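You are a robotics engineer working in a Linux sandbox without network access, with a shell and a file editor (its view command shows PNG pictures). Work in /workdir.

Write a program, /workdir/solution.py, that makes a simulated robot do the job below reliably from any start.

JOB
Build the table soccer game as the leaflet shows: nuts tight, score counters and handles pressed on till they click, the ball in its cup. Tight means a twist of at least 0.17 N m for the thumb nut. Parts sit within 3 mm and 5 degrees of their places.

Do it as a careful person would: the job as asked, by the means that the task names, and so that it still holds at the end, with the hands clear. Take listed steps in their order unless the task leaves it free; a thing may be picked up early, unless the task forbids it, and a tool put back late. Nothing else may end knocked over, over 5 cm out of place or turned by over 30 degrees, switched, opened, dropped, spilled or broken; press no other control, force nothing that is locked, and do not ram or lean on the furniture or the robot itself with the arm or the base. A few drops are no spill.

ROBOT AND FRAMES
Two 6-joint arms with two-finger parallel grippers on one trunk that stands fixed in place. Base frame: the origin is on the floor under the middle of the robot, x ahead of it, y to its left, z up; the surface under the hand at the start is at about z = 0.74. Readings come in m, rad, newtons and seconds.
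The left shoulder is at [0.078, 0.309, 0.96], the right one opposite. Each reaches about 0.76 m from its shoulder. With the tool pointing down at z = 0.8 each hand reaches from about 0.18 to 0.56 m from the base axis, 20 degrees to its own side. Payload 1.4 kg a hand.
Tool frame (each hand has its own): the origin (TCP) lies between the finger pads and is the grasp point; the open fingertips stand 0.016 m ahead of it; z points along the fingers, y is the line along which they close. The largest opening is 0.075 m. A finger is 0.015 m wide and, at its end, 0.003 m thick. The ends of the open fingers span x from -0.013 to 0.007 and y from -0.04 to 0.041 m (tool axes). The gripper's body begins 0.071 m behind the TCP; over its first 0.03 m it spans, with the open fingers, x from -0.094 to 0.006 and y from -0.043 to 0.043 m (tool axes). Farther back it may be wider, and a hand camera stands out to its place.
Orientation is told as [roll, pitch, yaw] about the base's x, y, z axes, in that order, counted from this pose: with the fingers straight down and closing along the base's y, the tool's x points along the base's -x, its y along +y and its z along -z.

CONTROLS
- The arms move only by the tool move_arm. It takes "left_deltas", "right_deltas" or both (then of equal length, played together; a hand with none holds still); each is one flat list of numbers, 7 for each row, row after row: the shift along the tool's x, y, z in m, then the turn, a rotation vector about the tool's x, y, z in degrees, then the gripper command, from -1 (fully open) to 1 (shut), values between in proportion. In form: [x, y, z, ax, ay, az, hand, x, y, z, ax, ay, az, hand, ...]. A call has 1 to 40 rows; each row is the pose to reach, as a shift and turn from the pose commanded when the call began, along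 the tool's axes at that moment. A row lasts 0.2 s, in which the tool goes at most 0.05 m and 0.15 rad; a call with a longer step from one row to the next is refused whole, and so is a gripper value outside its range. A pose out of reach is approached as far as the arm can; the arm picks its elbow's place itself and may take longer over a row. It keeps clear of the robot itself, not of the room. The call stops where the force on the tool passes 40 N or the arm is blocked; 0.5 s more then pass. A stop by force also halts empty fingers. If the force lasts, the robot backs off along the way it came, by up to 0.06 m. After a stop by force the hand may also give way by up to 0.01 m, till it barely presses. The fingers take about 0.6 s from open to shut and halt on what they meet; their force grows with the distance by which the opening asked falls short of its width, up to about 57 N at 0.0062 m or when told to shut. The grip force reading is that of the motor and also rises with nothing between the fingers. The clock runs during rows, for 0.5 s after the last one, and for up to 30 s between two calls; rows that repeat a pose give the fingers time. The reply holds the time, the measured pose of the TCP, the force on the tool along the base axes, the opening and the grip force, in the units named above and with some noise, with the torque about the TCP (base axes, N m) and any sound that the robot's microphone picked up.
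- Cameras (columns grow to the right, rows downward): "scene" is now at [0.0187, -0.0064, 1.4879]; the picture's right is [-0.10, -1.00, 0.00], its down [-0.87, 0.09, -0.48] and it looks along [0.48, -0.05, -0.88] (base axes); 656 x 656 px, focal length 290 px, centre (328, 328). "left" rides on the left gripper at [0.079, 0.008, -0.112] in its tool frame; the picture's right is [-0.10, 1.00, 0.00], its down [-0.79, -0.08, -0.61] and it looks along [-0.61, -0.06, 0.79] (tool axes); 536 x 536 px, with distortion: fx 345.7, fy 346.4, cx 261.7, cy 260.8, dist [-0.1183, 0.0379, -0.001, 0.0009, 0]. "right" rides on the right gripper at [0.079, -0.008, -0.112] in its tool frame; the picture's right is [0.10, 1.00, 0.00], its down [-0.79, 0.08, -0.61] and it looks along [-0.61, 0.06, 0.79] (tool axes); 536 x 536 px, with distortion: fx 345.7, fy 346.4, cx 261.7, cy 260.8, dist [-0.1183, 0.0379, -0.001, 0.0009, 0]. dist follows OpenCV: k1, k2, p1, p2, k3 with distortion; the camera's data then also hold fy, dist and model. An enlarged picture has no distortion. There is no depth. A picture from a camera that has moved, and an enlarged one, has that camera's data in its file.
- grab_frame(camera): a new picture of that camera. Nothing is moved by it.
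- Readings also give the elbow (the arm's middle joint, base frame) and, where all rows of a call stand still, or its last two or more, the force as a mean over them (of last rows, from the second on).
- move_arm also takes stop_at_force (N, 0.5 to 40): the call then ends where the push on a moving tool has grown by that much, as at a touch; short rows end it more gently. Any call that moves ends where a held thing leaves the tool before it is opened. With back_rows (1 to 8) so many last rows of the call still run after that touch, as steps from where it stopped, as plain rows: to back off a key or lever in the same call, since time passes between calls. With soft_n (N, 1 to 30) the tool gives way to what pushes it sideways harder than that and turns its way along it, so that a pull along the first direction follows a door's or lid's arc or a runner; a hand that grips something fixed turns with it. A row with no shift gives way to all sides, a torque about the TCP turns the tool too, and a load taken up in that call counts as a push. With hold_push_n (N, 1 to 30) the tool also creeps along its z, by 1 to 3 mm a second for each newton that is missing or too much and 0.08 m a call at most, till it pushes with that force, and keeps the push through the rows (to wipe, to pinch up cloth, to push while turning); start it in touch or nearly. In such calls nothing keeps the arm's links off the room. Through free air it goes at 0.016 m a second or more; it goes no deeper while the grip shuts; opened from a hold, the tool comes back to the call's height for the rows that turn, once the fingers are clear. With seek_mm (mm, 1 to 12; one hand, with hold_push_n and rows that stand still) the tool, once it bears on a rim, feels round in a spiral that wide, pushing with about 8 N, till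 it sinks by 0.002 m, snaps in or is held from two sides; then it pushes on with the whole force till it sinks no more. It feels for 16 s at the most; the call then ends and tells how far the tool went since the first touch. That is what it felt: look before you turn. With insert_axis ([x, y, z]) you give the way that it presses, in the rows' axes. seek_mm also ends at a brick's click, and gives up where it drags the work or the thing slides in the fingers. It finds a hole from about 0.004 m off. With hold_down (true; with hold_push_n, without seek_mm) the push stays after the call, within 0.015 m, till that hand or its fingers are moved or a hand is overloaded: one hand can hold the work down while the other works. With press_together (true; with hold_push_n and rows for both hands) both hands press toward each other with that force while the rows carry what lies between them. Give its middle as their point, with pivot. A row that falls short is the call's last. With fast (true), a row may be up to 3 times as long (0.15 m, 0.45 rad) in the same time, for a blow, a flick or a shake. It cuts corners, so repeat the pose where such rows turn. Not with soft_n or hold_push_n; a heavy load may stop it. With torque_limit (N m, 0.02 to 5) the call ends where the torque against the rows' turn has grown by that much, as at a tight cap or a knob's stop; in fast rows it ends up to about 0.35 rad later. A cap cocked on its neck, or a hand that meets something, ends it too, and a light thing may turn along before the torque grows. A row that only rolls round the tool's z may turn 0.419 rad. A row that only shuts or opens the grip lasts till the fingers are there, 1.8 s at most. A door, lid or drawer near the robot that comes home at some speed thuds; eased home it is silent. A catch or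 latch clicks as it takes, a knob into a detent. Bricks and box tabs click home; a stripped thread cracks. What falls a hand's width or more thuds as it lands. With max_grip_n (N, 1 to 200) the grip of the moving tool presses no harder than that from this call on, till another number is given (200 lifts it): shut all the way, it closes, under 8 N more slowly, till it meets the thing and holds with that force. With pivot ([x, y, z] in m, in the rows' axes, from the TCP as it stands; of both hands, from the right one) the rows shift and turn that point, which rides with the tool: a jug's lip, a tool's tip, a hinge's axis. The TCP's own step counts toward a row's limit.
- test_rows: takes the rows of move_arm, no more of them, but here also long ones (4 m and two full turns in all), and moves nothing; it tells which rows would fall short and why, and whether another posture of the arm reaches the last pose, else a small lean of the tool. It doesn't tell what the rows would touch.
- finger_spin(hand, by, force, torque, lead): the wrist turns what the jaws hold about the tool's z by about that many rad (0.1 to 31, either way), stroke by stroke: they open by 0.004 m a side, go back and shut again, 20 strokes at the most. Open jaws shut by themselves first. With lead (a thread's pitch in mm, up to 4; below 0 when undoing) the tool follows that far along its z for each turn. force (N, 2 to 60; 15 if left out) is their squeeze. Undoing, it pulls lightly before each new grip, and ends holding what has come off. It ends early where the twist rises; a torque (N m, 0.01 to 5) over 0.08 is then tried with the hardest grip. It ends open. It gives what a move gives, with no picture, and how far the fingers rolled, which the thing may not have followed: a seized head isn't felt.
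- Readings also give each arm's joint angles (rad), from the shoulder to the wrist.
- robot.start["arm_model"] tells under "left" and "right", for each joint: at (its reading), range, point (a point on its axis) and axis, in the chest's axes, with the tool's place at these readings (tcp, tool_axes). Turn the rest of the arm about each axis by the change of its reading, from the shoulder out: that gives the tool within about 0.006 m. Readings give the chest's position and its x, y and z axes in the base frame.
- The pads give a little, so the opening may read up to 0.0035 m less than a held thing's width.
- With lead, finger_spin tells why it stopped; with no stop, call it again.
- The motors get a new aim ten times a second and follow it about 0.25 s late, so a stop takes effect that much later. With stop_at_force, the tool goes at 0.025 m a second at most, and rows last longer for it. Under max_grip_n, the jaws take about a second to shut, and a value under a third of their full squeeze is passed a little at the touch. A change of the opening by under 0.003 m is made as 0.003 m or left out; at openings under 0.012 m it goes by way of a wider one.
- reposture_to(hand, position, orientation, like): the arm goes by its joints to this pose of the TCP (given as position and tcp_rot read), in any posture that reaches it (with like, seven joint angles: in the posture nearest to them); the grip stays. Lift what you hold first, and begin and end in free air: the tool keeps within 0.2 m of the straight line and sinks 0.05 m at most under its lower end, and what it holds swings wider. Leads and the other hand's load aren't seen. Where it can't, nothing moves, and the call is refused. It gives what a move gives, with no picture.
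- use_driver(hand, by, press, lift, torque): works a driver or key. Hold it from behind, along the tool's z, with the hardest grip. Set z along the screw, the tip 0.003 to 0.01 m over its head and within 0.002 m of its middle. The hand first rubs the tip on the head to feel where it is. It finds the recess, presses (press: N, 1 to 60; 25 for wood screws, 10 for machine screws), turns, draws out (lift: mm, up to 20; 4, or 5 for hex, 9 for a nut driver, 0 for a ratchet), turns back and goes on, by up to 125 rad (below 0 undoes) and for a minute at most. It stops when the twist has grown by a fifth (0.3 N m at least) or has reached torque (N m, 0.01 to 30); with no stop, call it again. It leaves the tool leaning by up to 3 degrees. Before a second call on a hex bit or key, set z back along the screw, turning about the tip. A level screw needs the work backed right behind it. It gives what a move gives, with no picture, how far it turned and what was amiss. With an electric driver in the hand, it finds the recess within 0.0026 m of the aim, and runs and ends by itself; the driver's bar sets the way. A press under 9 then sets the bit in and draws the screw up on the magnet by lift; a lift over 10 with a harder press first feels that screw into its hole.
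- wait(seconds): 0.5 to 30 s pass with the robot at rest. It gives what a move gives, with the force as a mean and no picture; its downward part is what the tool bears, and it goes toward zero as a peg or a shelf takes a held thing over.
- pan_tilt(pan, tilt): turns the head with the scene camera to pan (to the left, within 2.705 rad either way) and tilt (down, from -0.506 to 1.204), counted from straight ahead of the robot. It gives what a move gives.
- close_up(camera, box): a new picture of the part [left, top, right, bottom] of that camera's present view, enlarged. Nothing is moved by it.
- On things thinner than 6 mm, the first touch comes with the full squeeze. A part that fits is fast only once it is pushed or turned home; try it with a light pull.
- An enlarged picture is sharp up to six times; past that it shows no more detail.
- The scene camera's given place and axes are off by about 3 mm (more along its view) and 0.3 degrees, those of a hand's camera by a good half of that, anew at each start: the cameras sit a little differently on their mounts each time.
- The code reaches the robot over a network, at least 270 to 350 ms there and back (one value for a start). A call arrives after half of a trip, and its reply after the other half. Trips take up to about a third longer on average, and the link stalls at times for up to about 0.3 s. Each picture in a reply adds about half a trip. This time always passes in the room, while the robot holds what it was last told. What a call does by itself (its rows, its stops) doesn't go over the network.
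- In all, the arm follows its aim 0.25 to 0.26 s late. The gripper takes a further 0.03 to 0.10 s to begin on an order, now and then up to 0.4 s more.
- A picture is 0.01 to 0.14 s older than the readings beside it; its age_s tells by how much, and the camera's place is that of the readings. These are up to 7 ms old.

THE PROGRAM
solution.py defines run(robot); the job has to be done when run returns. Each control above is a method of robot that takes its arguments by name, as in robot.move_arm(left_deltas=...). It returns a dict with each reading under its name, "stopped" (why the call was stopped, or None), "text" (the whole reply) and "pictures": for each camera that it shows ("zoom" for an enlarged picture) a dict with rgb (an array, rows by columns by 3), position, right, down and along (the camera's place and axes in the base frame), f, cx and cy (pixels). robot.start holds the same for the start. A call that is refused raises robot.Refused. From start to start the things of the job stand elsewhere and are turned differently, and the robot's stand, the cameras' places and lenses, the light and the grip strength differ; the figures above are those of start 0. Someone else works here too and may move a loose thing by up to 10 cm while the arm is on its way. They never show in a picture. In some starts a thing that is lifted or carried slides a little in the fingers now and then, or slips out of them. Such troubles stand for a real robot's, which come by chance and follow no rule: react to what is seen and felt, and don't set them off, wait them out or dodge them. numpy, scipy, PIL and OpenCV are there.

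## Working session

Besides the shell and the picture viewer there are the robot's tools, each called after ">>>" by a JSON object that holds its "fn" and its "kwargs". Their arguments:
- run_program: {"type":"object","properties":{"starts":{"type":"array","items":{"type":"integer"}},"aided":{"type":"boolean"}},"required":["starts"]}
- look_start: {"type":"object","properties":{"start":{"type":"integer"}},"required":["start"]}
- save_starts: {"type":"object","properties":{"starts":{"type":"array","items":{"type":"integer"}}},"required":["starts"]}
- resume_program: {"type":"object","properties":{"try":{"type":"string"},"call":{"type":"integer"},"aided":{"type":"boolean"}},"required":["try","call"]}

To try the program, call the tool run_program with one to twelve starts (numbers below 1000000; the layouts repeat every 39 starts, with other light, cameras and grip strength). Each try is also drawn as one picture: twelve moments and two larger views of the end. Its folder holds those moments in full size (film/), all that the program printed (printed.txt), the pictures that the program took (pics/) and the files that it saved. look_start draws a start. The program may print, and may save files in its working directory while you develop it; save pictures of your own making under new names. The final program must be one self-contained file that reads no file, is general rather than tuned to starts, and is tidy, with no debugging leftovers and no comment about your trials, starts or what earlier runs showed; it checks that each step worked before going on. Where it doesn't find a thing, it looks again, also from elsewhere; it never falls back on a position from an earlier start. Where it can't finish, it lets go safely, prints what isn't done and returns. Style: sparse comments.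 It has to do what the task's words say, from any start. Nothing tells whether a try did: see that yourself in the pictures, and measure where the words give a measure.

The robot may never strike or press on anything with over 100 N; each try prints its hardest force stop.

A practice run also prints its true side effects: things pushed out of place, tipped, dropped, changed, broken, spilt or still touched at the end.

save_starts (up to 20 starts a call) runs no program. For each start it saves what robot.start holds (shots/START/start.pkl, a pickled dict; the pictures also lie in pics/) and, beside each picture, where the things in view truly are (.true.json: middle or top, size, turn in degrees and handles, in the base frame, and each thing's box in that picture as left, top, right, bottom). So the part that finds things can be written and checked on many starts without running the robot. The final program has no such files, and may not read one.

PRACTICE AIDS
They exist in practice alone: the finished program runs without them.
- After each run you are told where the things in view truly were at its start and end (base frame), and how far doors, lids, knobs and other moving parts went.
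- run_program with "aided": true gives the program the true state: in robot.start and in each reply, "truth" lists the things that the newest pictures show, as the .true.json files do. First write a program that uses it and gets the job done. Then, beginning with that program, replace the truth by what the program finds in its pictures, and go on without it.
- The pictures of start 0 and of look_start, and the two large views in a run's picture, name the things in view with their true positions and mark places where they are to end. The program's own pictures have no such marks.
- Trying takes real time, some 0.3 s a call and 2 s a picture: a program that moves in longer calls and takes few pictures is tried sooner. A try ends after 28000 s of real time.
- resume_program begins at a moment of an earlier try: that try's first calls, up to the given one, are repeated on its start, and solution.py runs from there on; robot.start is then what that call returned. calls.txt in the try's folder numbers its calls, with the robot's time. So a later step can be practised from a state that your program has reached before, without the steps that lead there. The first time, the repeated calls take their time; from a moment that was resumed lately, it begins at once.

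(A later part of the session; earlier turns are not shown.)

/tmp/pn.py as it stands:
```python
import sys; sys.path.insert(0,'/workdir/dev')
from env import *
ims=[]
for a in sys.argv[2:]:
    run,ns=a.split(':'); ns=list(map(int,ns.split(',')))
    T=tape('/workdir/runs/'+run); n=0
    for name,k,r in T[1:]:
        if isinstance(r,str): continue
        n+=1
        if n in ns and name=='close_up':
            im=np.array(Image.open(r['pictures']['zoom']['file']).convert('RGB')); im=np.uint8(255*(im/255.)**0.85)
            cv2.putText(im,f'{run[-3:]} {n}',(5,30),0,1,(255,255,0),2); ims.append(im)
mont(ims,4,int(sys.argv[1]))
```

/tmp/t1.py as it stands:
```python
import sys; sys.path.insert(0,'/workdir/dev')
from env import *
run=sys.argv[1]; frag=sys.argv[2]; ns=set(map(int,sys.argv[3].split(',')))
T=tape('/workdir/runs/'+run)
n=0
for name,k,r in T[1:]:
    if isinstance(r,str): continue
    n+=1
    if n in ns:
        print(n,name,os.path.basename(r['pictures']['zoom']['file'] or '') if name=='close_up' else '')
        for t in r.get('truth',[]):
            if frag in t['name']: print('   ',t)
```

```bash
cd /workdir; sed -n 532,575p runs/052_start121/log.txt | cut -c1-170; python3 /tmp/t1.py 052_start121 rail 1106,1108,1123,1125,1127,1131,1140,1193,1200 | cut -c1-200; sed -n 525,560p runs/052_start125/log.txt | cut -c1-170;  python3 /tmp/t1.py 052_start125 rail 1022,1024,1028 | cut -c1-200
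```

```text
[1102 2320s] DONE side rail
[1102 2320s] CHECKPOINT 1102
[1102 2320s] tow side rail right [ 465.05 -260.53  774.38] 15.0 [-29.34   6.24   0.  ]
[1105 2331s]   fit side rail [ 2.58 -0.45 -0.67 -0.02  0.04  0.33] 0.89 = 0.8 1 145
[1109 2337s]   fit side rail [ 1.2  -0.88  0.31  0.02  0.23  0.02] 0.88 = 0.78 1 105
[1109 2337s]   hover [ 2.28 -0.77 -1.    0.04  0.07  0.3 ]
[1111 2342s]   fit side rail [ 0.57 -0.46  0.34  0.09  0.    0.01] 0.88 = 0.78 1 107
[1111 2342s]   hover [ 0.66  0.18 -0.49 -0.08  0.15  0.06]
[1114 2351s]   towed [ 3.65 -2.21 -0.18  0.73  0.54  0.02]
[1123 2364s]   offer side rail [ 449.76 -253.52  749.  ] 24 0.52 0.52 False
[1123 2364s] found side rail [ 449.76 -253.52  749.  ] 24 0.52
[1123 2364s] tow side rail right [ 447.27 -254.53  774.39] 15.0 [  9.27 -28.53   0.  ]
[1125 2373s]   fit side rail [-0.13 -1.08 -1.82  0.02  0.42 -0.06] 0.83 = 0.69 1 78
[1129 2380s]   fit side rail [-0.67 -1.02  0.72  0.06 -0.03 -0.1 ] 0.78 = 0.61 1 48
[1129 2380s]   hover [ 0.92  1.24 -0.79 -0.1   0.04 -0.15]
[1132 2389s]   towed [-0.79  0.78  0.08  0.02 -0.14  0.14]
[1182 2517s] TROUBLE a side rail was not found
[1185 2529s]   fit case [-1.79  2.21 -1.15  0.06 -0.23 -0.14] 0.99 = 0.98 1 727
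[1193 2543s]   offer side rail [ 483.55 -264.18  749.  ] 32 0.25 0.25 False
[1193 2543s]   offer side rail [ 543.59 -226.74  749.  ] 32 0.16 0.16 False
[1193 2543s]   offer side rail [ 482.99 -265.75  746.  ] 32 0.15 0.15 False
[1193 2543s]   offer side rail [ 542.96 -228.24  746.  ] 32 0.06 0.06 False
[1196 2554s]   offer side rail [ 483.55 -264.18  749.  ] 32 0.25 0.25 False
[1196 2554s]   offer side rail [ 543.59 -226.74  749.  ] 32 0.16 0.16 False
[1196 2554s]   offer side rail [ 485.98 -263.89  746.  ] 32 0.15 0.15 False
[1196 2554s]   offer side rail [ 542.96 -228.24  746.  ] 32 0.06 0.06 False
[1201 2569s]   offer side rail [ 454.56 -278.46  749.  ] 32 0.36 0.36 False
[1201 2569s]   offer side rail [ 454.42 -278.52  749.  ] 32 0.21 0.21 False
[1201 2569s]   offer side rail [ 453.27 -277.07  754.45] 33 0.13 0.13 False
[1201 2569s]   offer side rail [ 532.47 -229.99  755.6 ] 32 0.09 0.09 False
[1204 2579s]   offer side rail [ 454.56 -278.46  749.  ] 32 0.36 0.36 False
[1204 2579s]   offer side rail [ 454.42 -278.52  749.  ] 32 0.21 0.21 False
[1204 2579s]   offer side rail [ 453.27 -277.07  754.45] 33 0.13 0.13 False
[1204 2579s]   offer side rail [ 532.47 -229.99  755.6 ] 32 0.09 0.09 False
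[1215 2604s]   offer side rail [ 454.35 -279.01  756.95] 32 0.37 0.37 False
[1219 2618s]   fit side rail [  5.5  -11.58   2.34  -1.23  -0.48   0.56] 0.9 = 0.8 1 264
[1219 2618s] found side rail [ 459.87 -278.07  745.18] 31 0.37
[1219 2618s] tow side rail right [ 457.45 -279.09  774.38] 15.0 [-15.    25.98   0.  ]
[1221 2623s]   fit side rail [ 0.02  0.39 -0.47  0.37  0.04  0.29] 0.86 = 0.74 1 97
[1225 2630s]   fit side rail [ 1.49  0.54 -0.85  0.07  0.41  0.61] 0.82 = 0.67 1 104
[1225 2630s]   hover [-0.5  -1.05  0.33  0.56 -0.03  0.33]
[1228 2638s]   towed [  7.34 -11.34   5.32   1.72   1.7    0.51]
[1237 2652s]   offer side rail [ 455.74 -279.45  749.  ] 31 0.44 0.44 False
[1237 2652s] found side rail [ 455.74 -279.45  749.  ] 31 0.44
1106 move_arm 
    {'name': 'side rail', 'centre': [0.405, -0.024, 0.804], 'size': [0.018, 0.3, 0.012], 'yaw': -51.0, 'tilt': 0, 'foot_top_z': [0.798, 0.81]}
    {'name': 'side rail', 'centre': [0.459, -0.265, 0.749], 'size': [0.018, 0.3, 0.012], 'yaw': 114.0, 'tilt': 90, 'foot_top_z': [0.74, 0.758]}
1108 move_arm 
    {'name': 'side rail', 'centre': [0.405, -0.024, 0.804], 'size': [0.018, 0.3, 0.012], 'yaw': -51.0, 'tilt': 0, 'foot_top_z': [0.798, 0.81]}
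    {'name': 'side rail', 'centre': [0.459, -0.265, 0.749], 'size': [0.018, 0.3, 0.012], 'yaw': 114.0, 'tilt': 90, 'foot_top_z': [0.74, 0.758]}
1123 close_up 1193_zoom.png
    {'name': 'side rail', 'centre': [0.405, -0.024, 0.804], 'size': [0.018, 0.3, 0.012], 'yaw': -51.0, 'tilt': 0, 'foot_top_z': [0.798, 0.81]}
    {'name': 'side rail', 'centre': [0.433, -0.259, 0.749], 'size': [0.018, 0.3, 0.012], 'yaw': -66.0, 'tilt': 90, 'foot_top_z': [0.74, 0.758]}
1125 close_up 1195_zoom.png
    {'name': 'side rail', 'centre': [0.405, -0.024, 0.804], 'size': [0.018, 0.3, 0.012], 'yaw': -51.0, 'tilt': 0, 'foot_top_z': [0.798, 0.81]}
    {'name': 'side rail', 'centre': [0.433, -0.259, 0.749], 'size': [0.018, 0.3, 0.012], 'yaw': -66.0, 'tilt': 90, 'foot_top_z': [0.74, 0.758]}
1127 move_arm 
    {'name': 'side rail', 'centre': [0.405, -0.024, 0.804], 'size': [0.018, 0.3, 0.012], 'yaw': -51.0, 'tilt': 0, 'foot_top_z': [0.798, 0.81]}
    {'name': 'side rail', 'centre': [0.433, -0.259, 0.749], 'size': [0.018, 0.3, 0.012], 'yaw': -66.0, 'tilt': 90, 'foot_top_z': [0.74, 0.758]}
1131 move_arm 
    {'name': 'side rail', 'centre': [0.405, -0.024, 0.804], 'size': [0.018, 0.3, 0.012], 'yaw': -51.0, 'tilt': 0, 'foot_top_z': [0.798, 0.81]}
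    {'name': 'side rail', 'centre': [0.433, -0.259, 0.749], 'size': [0.018, 0.3, 0.012], 'yaw': 114.0, 'tilt': 90, 'foot_top_z': [0.74, 0.758]}
1140 move_arm 
    {'name': 'side rail', 'centre': [0.405, -0.024, 0.804], 'size': [0.018, 0.3, 0.012], 'yaw': -51.0, 'tilt': 0, 'foot_top_z': [0.798, 0.81]}
    {'name': 'side rail', 'centre': [0.444, -0.283, 0.749], 'size': [0.018, 0.3, 0.012], 'yaw': 121.0, 'tilt': 90, 'foot_top_z': [0.74, 0.758]}
1193 close_up 1264_zoom.png
    {'name': 'side rail', 'centre': [0.405, -0.024, 0.804], 'size': [0.018, 0.3, 0.012], 'yaw': -51.0, 'tilt': 0, 'foot_top_z': [0.798, 0.81]}
    {'name': 'side rail', 'centre': [0.444, -0.283, 0.749], 'size': [0.018, 0.3, 0.012], 'yaw': 121.0, 'tilt': 90, 'foot_top_z': [0.74, 0.758]}
1200 move_arm 
    {'name': 'side rail', 'centre': [0.405, -0.024, 0.804], 'size': [0.018, 0.3, 0.012], 'yaw': -51.0, 'tilt': 0, 'foot_top_z': [0.798, 0.81]}
    {'name': 'side rail', 'centre': [0.444, -0.283, 0.749], 'size': [0.018, 0.3, 0.012], 'yaw': 121.0, 'tilt': 90, 'foot_top_z': [0.74, 0.758]}
[1013 2396s] TEST DROP side rail 13 of 22 [404.94 -61.08 887.2 ]
[1015 2399s] TROUBLE the side rail was dropped
[1024 2414s]   offer side rail [413.78 -21.52 751.99] 15 0.27 0.27 False
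[1028 2425s]   fit side rail [  8.72   2.33 -11.74   2.28  -0.2    0.26] 0.7 = 0.49 1 163
[1028 2425s]   offer side rail [413.86 -20.21 743.66] 14 0.26 0.04 False
[1028 2425s]   offer side rail [402.14 -30.82 790.81] 16 0.2 0.2 False
[1028 2425s]   offer side rail [332.46 -45.64 777.12] 14 0.13 0.13 False
[1028 2425s]   offer side rail [260.46 -65.48 780.99] 15 0.09 0.09 False
[1036 2443s]   offer side rail [411.62 -27.84 785.88] 16 0.21 0.21 False
[1040 2457s]   fit side rail [ 5.27  1.74  8.38 10.16  0.28  8.44] 0.2 = 0.25 0.15 71
[1040 2457s]   offer side rail [389.23 -36.04 809.46] 16 0.19 0.19 False
[1040 2457s]   offer side rail [413.84 -19.81 744.23] 14 0.27 0.04 False
[1040 2457s]   offer side rail [413.87 -20.93 746.  ] 14 0.26 0.04 False
[1050 2478s]   offer side rail [392.87 -30.17 767.69] 13 0.15 0.15 False
[1050 2478s]   offer side rail [413.84 -19.81 744.23] 14 0.27 0.04 False
[1050 2478s]   offer side rail [413.87 -20.93 746.  ] 14 0.24 0.04 False
[1050 2478s]   offer side rail [411.62 -27.84 785.88] 16 0.2 0.03 False
[1055 2494s]   offer side rail [389.23 -36.04 809.46] 16 0.18 0.18 False
[1060 2513s]   fit side rail [ 0.31 -6.44  5.76 16.64  0.73  6.34] 0.21 = 0.25 0.18 93
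[1060 2513s]   offer side rail [413.94 -20.18 743.55] 14 0.26 0.04 False
[1060 2513s]   offer side rail [413.87 -20.93 746.  ] 14 0.24 0.04 False
[1060 2513s]   offer side rail [411.62 -27.84 785.88] 16 0.2 0.03 False
[1064 2522s]   offer side rail [413.94 -20.18 743.55] 14 0.26 0.04 False
[1064 2522s]   offer side rail [413.87 -20.93 746.  ] 14 0.24 0.04 False
[1064 2522s]   offer side rail [411.62 -27.84 785.88] 16 0.2 0.03 False
[1064 2522s]   offer side rail [389.23 -36.04 809.46] 16 0.18 0.03 False
[1077 2551s]   offer side rail [413.94 -20.18 743.55] 14 0.26 0.04 False
[1077 2551s]   offer side rail [413.87 -20.93 746.  ] 14 0.24 0.04 False
[1077 2551s]   offer side rail [411.62 -27.84 785.88] 16 0.2 0.03 False
[1077 2551s]   offer side rail [389.23 -36.04 809.46] 16 0.18 0.03 False
[1077 2551s]   offer side rail [413.94 -20.18 743.55] 14 0.26 0.04 False
[1082 2578s]   fit side rail [-0.95 -0.06 -2.26 -2.88  0.5   0.47] 0.64 = 0.41 1 139
[1082 2578s] found side rail [412.51 -18.39 742.68] 15 0.26
[1084 2582s]   fit case [ 0.6  -2.16  0.98  0.2   0.11 -0.32] 0.94 = 0.89 1 729
[1088 2590s]   fit side rail [ 1.96 -1.41 -2.85 -0.33  0.66  0.17] 0.76 = 0.58 1 250
[1088 2590s] tow side rail right [357.43 -38.19 774.39] 15.0 [-9.27 28.53  0.  ]
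1022 close_up 1092_zoom.png
    {'name': 'side rail', 'centre': [0.413, -0.02, 0.746], 'size': [0.018, 0.3, 0.012], 'yaw': 105.0, 'tilt': 180, 'foot_top_z': [0.74, 0.752]}
    {'name': 'side rail', 'centre': [0.431, -0.19, 0.807], 'size': [0.018, 0.3, 0.012], 'yaw': 95.0, 'tilt': 22, 'foot_top_z': [0.795, 0.818]}
1024 close_up 1094_zoom.png
    {'name': 'side rail', 'centre': [0.413, -0.02, 0.746], 'size': [0.018, 0.3, 0.012], 'yaw': 105.0, 'tilt': 180, 'foot_top_z': [0.74, 0.752]}
    {'name': 'side rail', 'centre': [0.431, -0.19, 0.807], 'size': [0.018, 0.3, 0.012], 'yaw': 95.0, 'tilt': 22, 'foot_top_z': [0.795, 0.818]}
1028 close_up 1098_zoom.png
    {'name': 'side rail', 'centre': [0.413, -0.02, 0.746], 'size': [0.018, 0.3, 0.012], 'yaw': 105.0, 'tilt': 180, 'foot_top_z': [0.74, 0.752]}
    {'name': 'side rail', 'centre': [0.431, -0.19, 0.807], 'size': [0.018, 0.3, 0.012], 'yaw': 95.0, 'tilt': 22, 'foot_top_z': [0.795, 0.818]}
```

```bash
cd /workdir; cat src/e_arm.py
```

```text
# ---------------------------------------------------------------- moving an arm

STIFFNESS = np.array([80.0, 80.0, 80.0, 10.0, 10.0, 10.0])
FRICTION = rad([[0.28, 0.6, 0.55, 0.3, 0.3, 0.3], [-0.28, -0.9, -0.6, -0.4, -0.3, -0.3]])
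SAG = rad([0, 0.05, 0.05, 0.38, 0.38, 0.38])
FLEX = 0.066
USUAL = np.r_[np.zeros(13), rad(-0.85), -0.002, -0.002]
RUN_UP = rad([0.7, 1.0, 1.0, 1.0, 1.0, 1.0])
OPEN = 0.075
TIGHT = 0.28
PAD = np.array([-0.005, 0, 0.012])
LIMB = Body([box(-45, 300, -50, 50, -50, 80)], step=100)


class Trouble(Exception):
    pass


def divided(aims, limit):
    """The arms' commands, with more put in wherever a row would be longer than the limit allows."""
    paths, counts = {arm: [arm.aim, *path] for arm, path in aims.items()}, 1
    for arm, path in paths.items():
        poses = [links(arm.side, q)[2] for q in path]
        steps = np.array([gap(a, b) for a, b in zip(poses, poses[1:])]).reshape(-1, 2, 3)
        counts = np.maximum(counts, np.ceil((norm(steps, axis=2) / limit).max(1)).astype(int))
    return {arm: [q for a, b, n in zip(path, path[1:], counts) for q in np.linspace(a, b, n + 1)[1:]] for arm, path in paths.items()}


def drive(aims, **options):
    """Plays joint commands on one or both arms. False if the move was cut short."""
    aims = divided(aims, np.array([0.047, 0.14]) * (3 if options.get("fast") else 1))
    for i in range(0, len(next(iter(aims.values()))), 40):
        rows = {arm.side + "_deltas": arm.rows(path[i:i + 40]) for arm, path in aims.items()}
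        robot = next(iter(aims)).robot
        try:
            reply = robot.move_arm(**rows, **options)
        except robot.Refused as refusal:
            raise Trouble(f"a move was refused: {refusal}")
        short = "out of reach" in reply["text"]
        for arm, path in aims.items():
            arm.read(reply)
            arm.aim = path[i:i + 40][-1]
            if reply["stopped"] or short:
                arm.aim, arm.exact = arm.q, False
        if reply["stopped"] or short:
            return False
    return True


def camera_pose(picture):
    u, _, v = np.linalg.svd(np.array([picture["right"], picture["down"], picture["along"]]).T)
    return frame(picture["position"], u @ v)


class Arm:
    """One arm. Poses are true ones; q holds joint readings, and aim the joint angles last commanded.

    errors: six joint offsets, the camera's shift and turn, the base's tilt and height, the wrist's offset.
    """

    def __init__(self, robot, side):
        self.robot, self.side = robot, side
        self.errors = USUAL
        self.friction = FRICTION.copy()
        self.opening, self.shade, self.clicks = OPEN, WOOD, 0
        self.lens = robot.start["pictures"][side]
        self.read(robot.start)
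        self.aim, self.exact = self.q, False
        self.mount = inv(links(side, self.q)[2]) @ camera_pose(self.lens)

    def read(self, reply):
        R = Rotation.from_euler("xyz", reply[self.side + "_tcp_rot"]).as_matrix() @ DOWN
        self.q = joints(self.side, frame(reply[self.side + "_position"], R))
        self.width = reply[self.side + "_grip_width"]
        self.reply = reply
        self.clicks += any(sound in str(reply.get("heard")) for sound in ("snap", "click"))

    def bend(self, q):
        return self.errors[:6] + SAG * weight_torques(*links(self.side, q))

    @property
    def footing(self):
        return frame(BASE[self.side] + Z * self.errors[14], turn([*self.errors[12:14], 0])) @ frame(-BASE[self.side])

    def pose_at(self, q):
        axes, _, T = links(self.side, q + self.bend(q))
        return self.footing @ shifted(T, axes[4] * self.errors[15])

    def reading_for(self, T):
        T = inv(self.footing) @ T
        axes = links(self.side, joints(self.side, T))[0]
        q = joints(self.side, shifted(T, -axes[4] * self.errors[15]))
        return q - self.bend(q - self.errors[:6])

    def slack(self, T):
        """How far the nearest joint stays from its limit, in rad."""
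        q = joints(self.side, inv(self.footing) @ T)
        straight = q[..., 2] - BEND - max(self.errors[2], 0)
        q = q - self.errors[:6]
        room = np.minimum(q - LOW, HIGH - q)
        room[..., 2] = np.minimum(0.4 * (straight - 0.4), HIGH[2] - q[..., 2])
        return room.min(-1)

    def spacing(self, T, opening=OPEN):
        """How far the hand stays from the arm's own mount, as the robot reckons it, up to 0.05 m."""
        opening, result = np.broadcast_to(opening, T.shape[:-2]), np.full(T.shape[:-2], 0.05)
        near = T[..., 0, 3] < 0.4
        if near.any():
            result[near] = spacing(self.side, joints(self.side, inv(self.footing) @ T[near]) - self.errors[:6], opening[near])
        return np.minimum(result, 0.05)

    def handy(self, T, slack, opening=OPEN):
        return (self.slack(T) > slack) & (self.spacing(T, opening) > 0.012)

    @property
    def pose(self):
        return self.pose_at(self.q)

    @property
    def strained(self):
        """The pose while it presses: the links then give, too."""
        return self.pose_at(self.q - FLEX * (self.aim - self.q))

    @property
    def eye(self):
        return nudge(self.mount, self.errors[6:12])

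    @property
    def hand(self):
        return hand_at(round(self.width / MM))

    def paced(self, path, pace=1.0):
        """Rows along a joint path that start and end gently."""
        path = [q for a, b in zip(path, path[1:]) for q in np.linspace(a, b, int(np.abs(b - a).max() / 0.2) + 1, False)] + [path[-1]]
        poses = [links(self.side, q)[2] for q in path]
        steps = np.array([gap(a, b) for a, b in zip(poses, poses[1:])])
        cost = np.max([norm(steps[:, :3], axis=1) / 0.04, norm(steps[:, 3:], axis=1) / 0.115,
                       np.abs(np.diff(path, axis=0)).max(1) / 0.16], 0)
        s = np.r_[0, np.cumsum(cost / pace + 1e-9)]
        for n in itertools.count(2):
            speed = np.minimum(1, np.minimum(np.arange(1, n + 1) * 0.45, (np.arange(n, 0, -1) - 0.55) * 0.4))
            if speed.sum() >= s[-1]:
                at = np.cumsum(speed) * s[-1] / speed.sum()
                return list(np.array([np.interp(at, s, joint) for joint in np.transpose(path)]).T)

    def line(self, A, B, pace=1.0):
        step = np.r_[B[:3, 3] - A[:3, 3], rotvec(A[:3, :3].T @ B[:3, :3])]
        n = 2 + int(norm(step[:3]) / 0.02 + norm(step[3:]) / 0.1)
        return self.paced([self.reading_for(frame(A[:3, 3] + t * step[:3], A[:3, :3] @ turn(t * step[3:])))
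                           for t in np.linspace(0, 1, n)], pace)

    def leading(self, path):
        """Commands that run ahead of a path by what friction holds each joint back."""
        last, ahead, aims = self.q, np.clip(self.aim - self.q, *self.friction[::-1] * 1.3), []
        for q in path:
            moving = np.abs(q - last) > rad(0.04)
            ahead = np.where(moving, np.where(q > last, *self.friction), ahead)
            last = np.where(moving, q, last)
            aims.append(last + ahead)
        return aims

    def rows(self, aims):
        start = links(self.side, self.aim)[2]
        steps = np.array([gap(start, links(self.side, q)[2]) for q in aims])
        grip = np.full(len(aims), np.clip(1 - 2 * self.opening / OPEN, -1, 1))
        return np.c_[steps[:, :3], np.degrees(steps[:, 3:]), grip].ravel().tolist()

    def send(self, aims, **options):
        return drive({self: aims}, **options)

    def anchor(self):
        """Makes the commanded pose known again after a move that was cut short."""
        T = links(self.side, self.q)[2]
        try:
            reply = self.robot.reposture_to(
                hand=self.side, position=T[:3, 3].tolist(), like=self.reply[self.side + "_joint angles"],
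                orientation=Rotation.from_matrix(T[:3, :3] @ DOWN).as_euler("xyz").tolist())
        except self.robot.Refused:
            return
        self.aim, self.exact = self.q, True
        self.read(reply)

    def effort(self, q, force):
        """How far the commands must lie beyond a posture for the fingertips to exert this force."""
        axes, at, T = links(self.side, q + self.bend(q))
        return np.sum(np.cross(put(T, PAD) - at, force) * axes, 1) / STIFFNESS

    def strength(self, T, way):
        """The hardest push along a way whose commands stay within what the arm accepts."""
        q = self.reading_for(T)
        start, effort = links(self.side, q)[2], self.effort(q, way)
        lag = gap(start, links(self.side, q + effort)[2])
        for force in min(0.096 / norm(lag[:3]), 0.38 / norm(lag[3:]), 40) * np.array([1, 0.85, 0.7, 0.5]):
            aim = q + effort * force
            if min((aim - LOW).min(), (HIGH - aim).min(), aim[2] - BEND - 0.1) > 0.02 and spacing(self.side, aim[None], OPEN) > 0.01:
                return force
        return 0.0

    def follow(self, path, rest=1, free=True, **options):
        before = ([self.q] * 3 + path)[-4]
        aims = self.leading(path)
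        done = self.send(aims + aims[-1:] * rest, **options)
        if done and free and rest:
            slid = path[-1] - before
            for way, sign in enumerate((1, -1)):
                seen = (sign * slid > rad(0.15)) & (sign * slid < rad(2.5))
                lag = FRICTION[way] + np.clip(self.aim - self.q - FRICTION[way], -rad(0.6), rad(0.6))
                self.friction[way] += 0.3 * seen * (lag - self.friction[way])
        return done

    def ramp(self, aim, rows=3, **options):
        """Shifts the commands evenly, in at least so many rows."""
        rows = max(rows, int(np.abs(aim - self.aim).max() / 0.04) + 1)
        return self.send(list(np.linspace(self.aim, aim, rows + 1)[1:]), **options)

    def relax(self):
        self.ramp(self.q, 2)

    def glide(self, T, pace=1.0, **options):
        return self.follow(self.line(self.pose, T, pace), **options)

    def peck(self, T, way, depth=0.0, back=0.009):
        """Draws back and comes up to a pose along a line, and on by a depth. Every joint comes from the
        same side each time, so that friction repeats itself."""
        steps = np.r_[np.linspace(-back, -0.002, 6), np.arange(-0.0005, depth, 0.0015), depth]
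        path = np.array([self.reading_for(shifted(T, way * s)) for s in steps])
        run = path[5] - path[0]
        extra = np.where(run < -rad(0.1), -1, 1) * np.maximum(RUN_UP - np.abs(run), 0)
        path -= np.outer(np.clip(1 - np.arange(len(path)) / 5, 0, 1) ** 1.3, extra)
        clear = self.pose
        clear = shifted(clear, way * min((T[:3, 3] - clear[:3, 3]) @ way - back, 0))
        lead_in = self.paced([self.q, self.reading_for(clear), path[0]], 0.3)
        return self.follow(lead_in + list(path), 2, free=False)

    def grip(self, opening, **options):
        self.opening = opening
        return self.send([self.aim], **options)

    def shut(self, **options):
        """Closes the fingers, and waits till they stand still."""
        self.opening = 0
        self.send([(self.aim + self.q) / 2], **options)
        for _ in range(4):
            before = self.width
            self.send([self.aim])
            if before - self.width < MM:
                return

    def holding(self):
        self.shut()
        return self.width > 0.002

    def bear(self, path, force):
        """Commands that follow a path while the fingertips exert a force."""
        return [aim + self.effort(q, force) for aim, q in zip(self.leading(path), path)]

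    def twist(self, path, push, lags):
        """Grips a nut, turns it along a path and lets go. Gives the twist that a firm try met, and whether the grip slipped.

        A nut that runs freely is turned on with a light grip, which gives way before the work would turn.
        """
        self.shut(max_grip_n=57)
        width, twist, held = self.width, 0.0, 0.0215 < self.width < 0.028
        for at in range(2, 10 * held, 2):
            aims = self.bear(path[at - 1:at + 1], push)
            held = self.send(aims + aims[-1:] * 2) and self.width > width - 0.002
            lag = np.degrees(self.q - self.aim)[5]
            twist = held * rad(lag - min(np.median(lags), 1.2)) * STIFFNESS[5]
            log("    try", at, "lag %.2f twist %.2f width %.1f" % (lag, twist, self.width * 1000), self.reply[self.side + "_grasp_force"], self.reply[self.side + "_ft_torque"])
            if held and twist < 0.1:
                lags.append(lag)
                self.send(self.bear(self.paced(path[at:], 1.6), push), fast=True, max_grip_n=18, torque_limit=0.4)
                log("    run lag %.2f width %.1f" % (np.degrees(self.q - self.aim)[5], self.width * 1000), self.reply[self.side + "_grasp_force"], self.reply[self.side + "_ft_torque"])
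            if not 0.1 <= twist <= TIGHT:
                break
        self.relax()
        self.grip(0.042)
        if not self.exact:
            self.anchor()
        return twist, not held

    def lifted(self, T, rise):
        """This pose raised, and drawn in or pushed out as far as the arm's reach and its column demand."""
        T = shifted(T, Z * rise)
        for _ in range(25):
            q, outward = self.reading_for(T), unit((put(T, -HAND) - BASE[self.side]) * [1, 1, 0])
            if self.spacing(T, max(self.opening, self.width)) < 0.007:
                T = shifted(T, (outward + X) * 0.002)
            elif q[2] - BEND < 0.42 or q[3] > HIGH[3] - 0.02:
                T = shifted(T, outward * -0.004)
            else:
                break
        return T

    def shaft(self, low, high):
        """The postures on the way up from one pose to another."""
        rises = np.arange(0.02, high[2, 3] - low[2, 3] - 0.01, 0.02)
        return [self.reading_for(T) for T in (low, *(self.lifted(low, rise) for rise in rises), high)]

    def bulk(self):
        """The bodies that make up this arm where it stands."""
        axes, at, T = links(self.side, self.q + self.bend(self.q))
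        limbs = [frame(a, np.transpose([unit(b - a), axes[1], np.cross(unit(b - a), axes[1])]))
                 for a, b in (at[1:3], at[2:4])]
        return [(self.hand, T, 8 * MM)] + [(LIMB, L, 8 * MM) for L in limbs]

    def snap(self, points=None, margin=12):
        """An enlarged picture that takes in these points, or the whole view."""
        lens, size = self.lens, len(self.lens["rgb"])
        middle, half = np.full(2, size / 2), size / 2
        if points is not None:
            q = put(inv(self.pose @ self.eye), points)
            xy = np.clip(q[:, :2] / np.maximum(q[:, 2:], 0.01), -1, 1)
            r2 = np.sum(xy ** 2, 1, keepdims=True)
            uv = xy * (1 + lens["dist"][0] * r2 + lens["dist"][1] * r2 ** 2) * lens["f"] + [lens["cx"], lens["cy"]]
            low, high = np.clip(uv.min(0) - margin, 0, size), np.clip(uv.max(0) + margin, 0, size)
            half = max((high - low).max() / 2, size / 10)
            middle = np.clip((low + high) / 2, half, size - half)
        box = np.clip(np.r_[middle - half, middle + half], 0, size).round().tolist()
        picture = self.robot.close_up(camera=self.side, box=box)["pictures"]["zoom"]
        self.q = joints(self.side, camera_pose(picture) @ inv(self.mount))
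        return picture

    def viewpoints(self, target, distance, slants=(0, 15, 30, 45, 55), yaws=range(-180, 180, 15)):
        """Tool poses from which the camera sees a point clear of the fingers, the handiest first."""
        ray = np.array([-np.sin(rad(18)), 0, np.cos(rad(18))])
        R = np.array([turn(Z * rad(yaw)) @ turn(Y * rad(18 - slant)) @ DOWN for slant in slants for yaw in yaws])
        T = np.tile(np.eye(4), (len(R), 1, 1))
        T[:, :3, :3], T[:, :3, 3] = R, target - R @ (ray * distance + self.mount[:3, 3])
        cost = norm((joints(self.side, T) - self.q) * [1.5, 1, 1, 1, 1, 1], axis=1)
        cost += np.repeat(slants, len(yaws)) / 25
        T = T[np.argsort(cost)]
        return T[self.handy(T, 0.08)]
```

```bash
cd /workdir; for s in 121 124 125 127 128 129 130; do echo == $s; grep -n "tow side\|towed\|found side\|DROP side\|DONE side\|route side" runs/052_start$s/log.txt | cut -c1-150 | tail -n +3; done; python3 /tmp/pn.py 420 052_start121:1134,1136,1138,1139,1140,1141,1142,1143,1144,1145,1146,1147,1148,1149,1150,1151
```

```text
== 121
483:[1032 2187s] route side rail 1 hops 2.8 right 6 checks [411.23 -18.82] tilts 0.0 0.0
484:[1032 2187s] route side rail 1 hops 4.5 left 36 checks [411.23 -18.82] tilts 0.0 0.0
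490:[1042 2212s] TEST DROP side rail 12 of 24 [ 461.88 -132.99  889.07]
495:[1060 2240s] found side rail [ 467.97 -261.74  749.  ] 25 0.51
497:[1062 2246s] route side rail 1 hops 4.5 left 36 checks [408.9  -21.49] tilts 0.0 0.0
532:[1102 2320s] DONE side rail
534:[1102 2320s] tow side rail right [ 465.05 -260.53  774.38] 15.0 [-29.34   6.24   0.  ]
540:[1114 2351s]   towed [ 3.65 -2.21 -0.18  0.73  0.54  0.02]
542:[1123 2364s] found side rail [ 449.76 -253.52  749.  ] 24 0.52
543:[1123 2364s] tow side rail right [ 447.27 -254.53  774.39] 15.0 [  9.27 -28.53   0.  ]
547:[1132 2389s]   towed [-0.79  0.78  0.08  0.02 -0.14  0.14]
568:[1219 2618s] found side rail [ 459.87 -278.07  745.18] 31 0.37
569:[1219 2618s] tow side rail right [ 457.45 -279.09  774.38] 15.0 [-15.    25.98   0.  ]
573:[1228 2638s]   towed [  7.34 -11.34   5.32   1.72   1.7    0.51]
575:[1237 2652s] found side rail [ 455.74 -279.45  749.  ] 31 0.44
576:[1237 2652s] tow side rail right [ 451.37 -277.07  774.23] 21.0 [-15.    25.98   0.  ]
582:[1248 2681s]   towed [ 1.02  0.62  1.21  0.23 -0.04 -0.19]
584:[1257 2694s] found side rail [ 442.44 -254.49  749.  ] 38 0.44
585:[1257 2694s] tow side rail right [ 439.47 -251.69  774.3 ] 15.0 [ 20.07 -22.29   0.  ]
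589:[1266 2719s]   towed [ 0.61 -0.52  1.07  0.16 -0.29  0.01]
594:[1285 2756s] found side rail [ 461.48 -272.63  748.1 ] 34 0.2
595:[1285 2756s] tow side rail right [ 459.48 -271.3   774.2 ] 15.0 [ 3.14 29.84  0.  ]
599:[1294 2778s]   towed [ 9.37 -4.86  7.38  0.66  1.8  -0.14]
602:[1307 2802s] found side rail [ 455.51 -267.43  745.12] 32 0.51
603:[1307 2802s] route side rail 1 hops 4.5 right 48 checks [ 524.36 -155.9 ] tilts 15.0 15.0
610:[1317 2824s] TEST DROP side rail 6 of 18 [ 478.63 -237.87  882.41]
616:[1335 2855s] found side rail [ 454.47 -265.41  744.97] 32 0.25
618:[1337 2860s] route side rail 1 hops 4.5 right 48 checks [ 523.1  -156.97] tilts 15.0 15.0
642:[1365 2910s] DONE side rail
== 124
305:[502 1121s] route side rail 1 hops 2.8 right 6 checks [355.69 -65.79] tilts 0.0 0.0
306:[502 1121s] route side rail 1 hops 2.9 left 6 checks [355.69 -65.79] tilts 0.0 0.0
326:[526 1172s] DONE side rail
328:[526 1172s] route side rail 2 hops 6.8 left 10 checks [265. 195.] tilts 7.0 7.0
335:[537 1203s] TEST DROP side rail 9 of 28 [389.98 234.23 854.09]
339:[551 1229s] found side rail [422.58 253.88 745.92] 14 0.27
341:[554 1236s] route side rail 2 hops 6.8 left 10 checks [265. 195.] tilts 7.0 7.0
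348:[566 1265s] TEST DROP side rail 11 of 26 [343.28 212.71 857.85]
351:[576 1278s] found side rail [379.21 220.41 749.  ] 40 0.38
353:[579 1288s] tow side rail left [378.2  224.42 774.33] 15.0 [ 20.07 -22.29   0.  ]
367:[599 1337s]   towed [ 3.97  0.27 -2.38  0.01  1.17 -0.02]
370:[612 1363s] found side rail [397.29 206.83 742.95] 39 0.53
371:[612 1363s] tow side rail left [394.9  204.05 774.39] 15.0 [ 20.07 -22.29   0.  ]
375:[621 1386s]   towed [ 3.52  2.45  3.6   0.01  0.45 -0.18]
377:[630 1400s] found side rail [404.96 195.91 746.  ] 39 0.37
378:[630 1400s] route side rail 1 hops 4.1 right 6 checks [ 396.89 -235.79] tilts 15.0 15.0
386:[642 1433s] TEST DROP side rail 11 of 27 [469.98 -20.34 899.58]
396:[661 1475s] found side rail [445.2   83.91 756.74] 27 0.32
407:[687 1532s] route side rail 1 hops 5.8 right 36 checks [ 402.16 -287.89] tilts 4.0 7.0
414:[698 1559s] TEST DROP side rail 6 of 25 [477.52  -2.94 862.72]
424:[717 1600s] found side rail [438.8   87.61 760.76] 27 0.38
426:[720 1607s] tow side rail left [435.79  84.25 774.34] 15.0 [-15.    25.98   0.  ]
443:[740 1657s]   towed [ 2.1  12.24  5.76 -2.97 -0.07  0.29]
445:[749 1671s] found side rail [415.57 133.79 746.  ] 16 0.45
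446:[749 1671s] route side rail 1 hops 3.4 right 6 checks [ 400.33 -285.81] tilts 7.0 7.0
469:[777 1731s] DONE side rail
== 125
455:[889 2131s] route side rail 1 hops 2.8 right 6 checks [363.67 -70.61] tilts 0.0 0.0
456:[889 2131s] route side rail 1 hops 3.0 left 6 checks [363.67 -70.61] tilts 0.0 0.0
487:[928 2209s] TEST DROP side rail 9 of 23 [ 434.25 -278.77  872.72]
493:[948 2248s] found side rail [ 403.76 -176.29  807.06] 6 0.27
495:[950 2252s] route side rail 1 hops 3.6 left 22 checks [362.7  -69.58] tilts 7.0 7.0
501:[961 2280s] TEST DROP side rail 4 of 41 [440.91 168.68 815.09]
504:[971 2294s] found side rail [438.   178.48 746.  ] 164 0.47
518:[1001 2366s] route side rail 1 hops 3.2 left 6 checks [390.43 -78.89] tilts 7.0 7.0
525:[1013 2396s] TEST DROP side rail 13 of 22 [404.94 -61.08 887.2 ]
557:[1082 2578s] found side rail [412.51 -18.39 742.68] 15 0.26
560:[1088 2590s] tow side rail right [357.43 -38.19 774.39] 15.0 [-9.27 28.53  0.  ]
564:[1097 2617s]   towed [-5.18  6.97  6.51 -1.03 -1.51 -0.45]
567:[1110 2642s] found side rail [408.9   -0.13 743.28] 8 0.27
568:[1110 2642s] route side rail 1 hops 5.1 right 54 checks [392.1  -80.64] tilts 0.0 0.0
595:[1140 2695s] DONE side rail
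== 127
49:[111 259s]   towed [-6.92 18.35  8.03 -3.19 -1.74 -0.61]
57:[129 300s]   towed [ 0.33  2.94  1.51 -0.48  0.32 -0.32]
131:[241 529s] route side rail 1 hops 3.7 right 6 checks [ 439.63 -247.76] tilts 15.0 15.0
132:[241 529s] route side rail 2 hops 6.5 left 18 checks [295. 150.] tilts 0.0 0.0
139:[253 561s] TEST DROP side rail 7 of 22 [ 574.96 -367.16  862.24]
144:[271 591s] found side rail [ 597.43 -433.6   746.  ] 21 0.5
146:[273 597s] route side rail 2 hops 6.5 left 14 checks [295. 150.] tilts 0.0 0.0
147:[273 597s] route side rail 1 hops 3.3 right 6 checks [ 437.74 -248.07] tilts 7.0 7.0
167:[297 644s] DONE side rail
169:[297 644s] route side rail 1 hops 3.2 left 6 checks [411.   -71.97] tilts 7.0 7.0
199:[333 718s] DONE side rail
350:[568 1261s]   towed [-10.54  21.12  10.49  -3.67  -2.23   0.36]
404:[668 1515s]   towed [ 0.3   5.66 -0.33 -0.97 -0.15 -0.24]
== 128
102:[181 406s] route side rail 2 hops 6.4 left 10 checks [235. 180.] tilts 0.0 0.0
103:[181 406s] route side rail 1 hops 2.8 right 6 checks [ 492.61 -207.6 ] tilts 0.0 0.0
114:[214 495s] found side rail [ 467.46 -373.34  745.3 ] -1 0.31
115:[214 495s] route side rail 2 hops 6.4 left 10 checks [235. 180.] tilts 0.0 0.0
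116:[214 495s] route side rail 1 hops 4.0 right 48 checks [ 492.61 -207.6 ] tilts 0.0 0.0
124:[226 526s] TEST DROP side rail 11 of 17 [ 493.4  -208.08  881.45]
133:[250 577s] found side rail [ 515.62 -282.39  747.6 ] 13 0.31
135:[252 582s] route side rail 2 hops 6.4 left 10 checks [235. 180.] tilts 0.0 0.0
136:[252 582s] route side rail 1 hops 4.7 right 60 checks [ 488.92 -209.33] tilts 4.0 0.0
143:[262 608s] TEST DROP side rail 7 of 17 [ 516.74 -279.93  841.92]
147:[278 638s] found side rail [ 508.27 -268.09  748.8 ] 13 0.3
149:[280 644s] route side rail 2 hops 6.4 left 10 checks [235. 180.] tilts 0.0 0.0
157:[296 687s] route side rail 1 hops 3.0 right 6 checks [ 489.27 -209.09] tilts 0.0 0.0
180:[324 746s] DONE side rail
182:[324 746s] tow side rail right [ 507.19 -262.8   774.45] 15.0 [-9.27 28.53  0.  ]
186:[333 771s]   towed [ 0.56 -0.62  0.27  0.16  0.55 -0.07]
188:[344 793s] found side rail [ 501.04 -240.62  749.  ] 8 0.31
189:[344 793s] tow side rail right [ 499.96 -235.07  774.64] 15.0 [  3.14 -29.84   0.  ]
197:[355 826s]   towed [-2.34 -1.84  1.69  0.14 -0.43  0.14]
199:[364 841s] found side rail [ 498.43 -267.09  749.  ] 13 0.37
200:[364 841s] tow side rail right [ 497.19 -263.68  774.38] 15.0 [-9.27 28.53  0.  ]
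204:[373 864s]   towed [  4.48 -11.     5.77   2.23   1.2   -0.44]
243:[428 1020s] found side rail [ 497.81 -250.96  745.48] 13 0.37
244:[428 1020s] tow side rail right [ 494.85 -248.19  768.3 ] 15.0 [-40.45 -29.39   0.  ]
248:[437 1045s]   towed [ 0.75 -0.76  0.34  0.53 -0.06  0.29]
250:[446 1059s] found side rail [ 467.89 -278.43  746.  ] 12 0.42
251:[446 1059s] route side rail 1 hops 4.4 right 42 checks [464.31 -32.47] tilts 0.0 0.0
288:[485 1137s] DONE side rail
480:[812 1893s]   towed [-3.98 18.39 10.58 -3.75 -0.82  0.05]
545:[907 2121s]   towed [ 3.14  0.98  0.18 -0.14  0.54  0.01]
== 129
103:[187 411s] route side rail 1 hops 2.9 right 6 checks [ 480.92 -207.27] tilts 0.0 0.0
104:[187 411s] route side rail 2 hops 7.6 left 70 checks [355. 150.] tilts 15.0 15.0
111:[198 442s] TEST DROP side rail 9 of 17 [ 484.19 -212.26  891.47]
118:[222 488s] found side rail [ 519.94 -258.91  749.5 ] 11 0.4
120:[224 492s] route side rail 2 hops 7.5 left 30 checks [355. 180.] tilts 15.0 15.0
121:[224 492s] route side rail 1 hops 3.0 right 12 checks [ 477.2  -205.62] tilts 4.0 7.0
144:[251 542s] DONE side rail
146:[251 542s] route side rail 1 hops 3.7 left 18 checks [424.27 -39.1 ] tilts 15.0 15.0
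169:[279 598s] DONE side rail
306:[537 1160s]   towed [-3.97  4.13 -1.24 -0.73 -0.52 -0.69]
== 130
107:[208 435s] route side rail 1 hops 2.8 right 6 checks [ 435.5  -235.44] tilts 0.0 0.0
108:[208 435s] route side rail 2 hops 10.9 left 10 checks [415. 225.] tilts 25.0 25.0
114:[219 464s] TEST DROP side rail 6 of 18 [ 507.17 -309.83  858.62]
119:[237 493s] found side rail [ 539.17 -384.96  746.  ] 1 0.41
121:[239 500s] route side rail 2 hops 10.9 left 10 checks [415. 225.] tilts 25.0 25.0
122:[239 500s] route side rail 1 hops 2.8 right 6 checks [ 431.55 -239.16] tilts 0.0 0.0
128:[249 526s] TEST DROP side rail 11 of 18 [ 431.52 -238.03  891.12]
132:[269 560s] found side rail [ 462.04 -295.97  749.  ] 12 0.41
134:[271 565s] route side rail 2 hops 10.8 left 10 checks [400. 225.] tilts 35.0 35.0
144:[287 604s] route side rail 1 hops 5.2 right 6 checks [ 433.72 -237.25] tilts 25.0 25.0
169:[337 709s] route side rail 1 hops 2.8 right 6 checks [ 488.29 -223.43] tilts 0.0 0.0
251:[413 854s] route side rail 1 hops 4.1 right 42 checks [ 487.3  -226.73] tilts 0.0 0.0
342:[517 1056s] route side rail 1 hops 2.9 right 6 checks [ 482.96 -207.24] tilts 0.0 0.0
414:[596 1210s] route side rail 1 hops 4.1 right 42 checks [ 481.86 -207.88] tilts 0.0 0.0
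439:[625 1264s] DONE side rail
441:[625 1264s] tow side rail right [ 460.98 -299.24  774.37] 15.0 [-15.    25.98   0.  ]
447:[636 1292s]   towed [ 1.4  -0.59 -1.01  0.15 -0.18 -0.17]
449:[645 1306s] found side rail [ 446.48 -270.6   749.  ] 14 0.3
450:[645 1306s] tow side rail right [ 445.34 -273.28  774.26] 15.0 [  9.27 -28.53   0.  ]
456:[656 1333s]   towed [14.62  3.95  7.32 -0.29  2.44  0.57]
458:[665 1346s] found side rail [ 446.55 -279.54  746.  ] 14 0.4
459:[665 1346s] route side rail 1 hops 3.7 right 12 checks [509.06 -31.27] tilts 7.0 7.0
479:[689 1392s] DONE side rail
724:[1167 2474s]   towed [ 9.63 26.85  8.67 -5.01  1.85 -0.27]
741:[1193 2538s]   towed [-0.98 27.38 11.6  -5.01  0.09 -0.71]
750:[1211 2586s]   towed [14.6  21.99  3.37 -3.89  2.46 -1.23]
```

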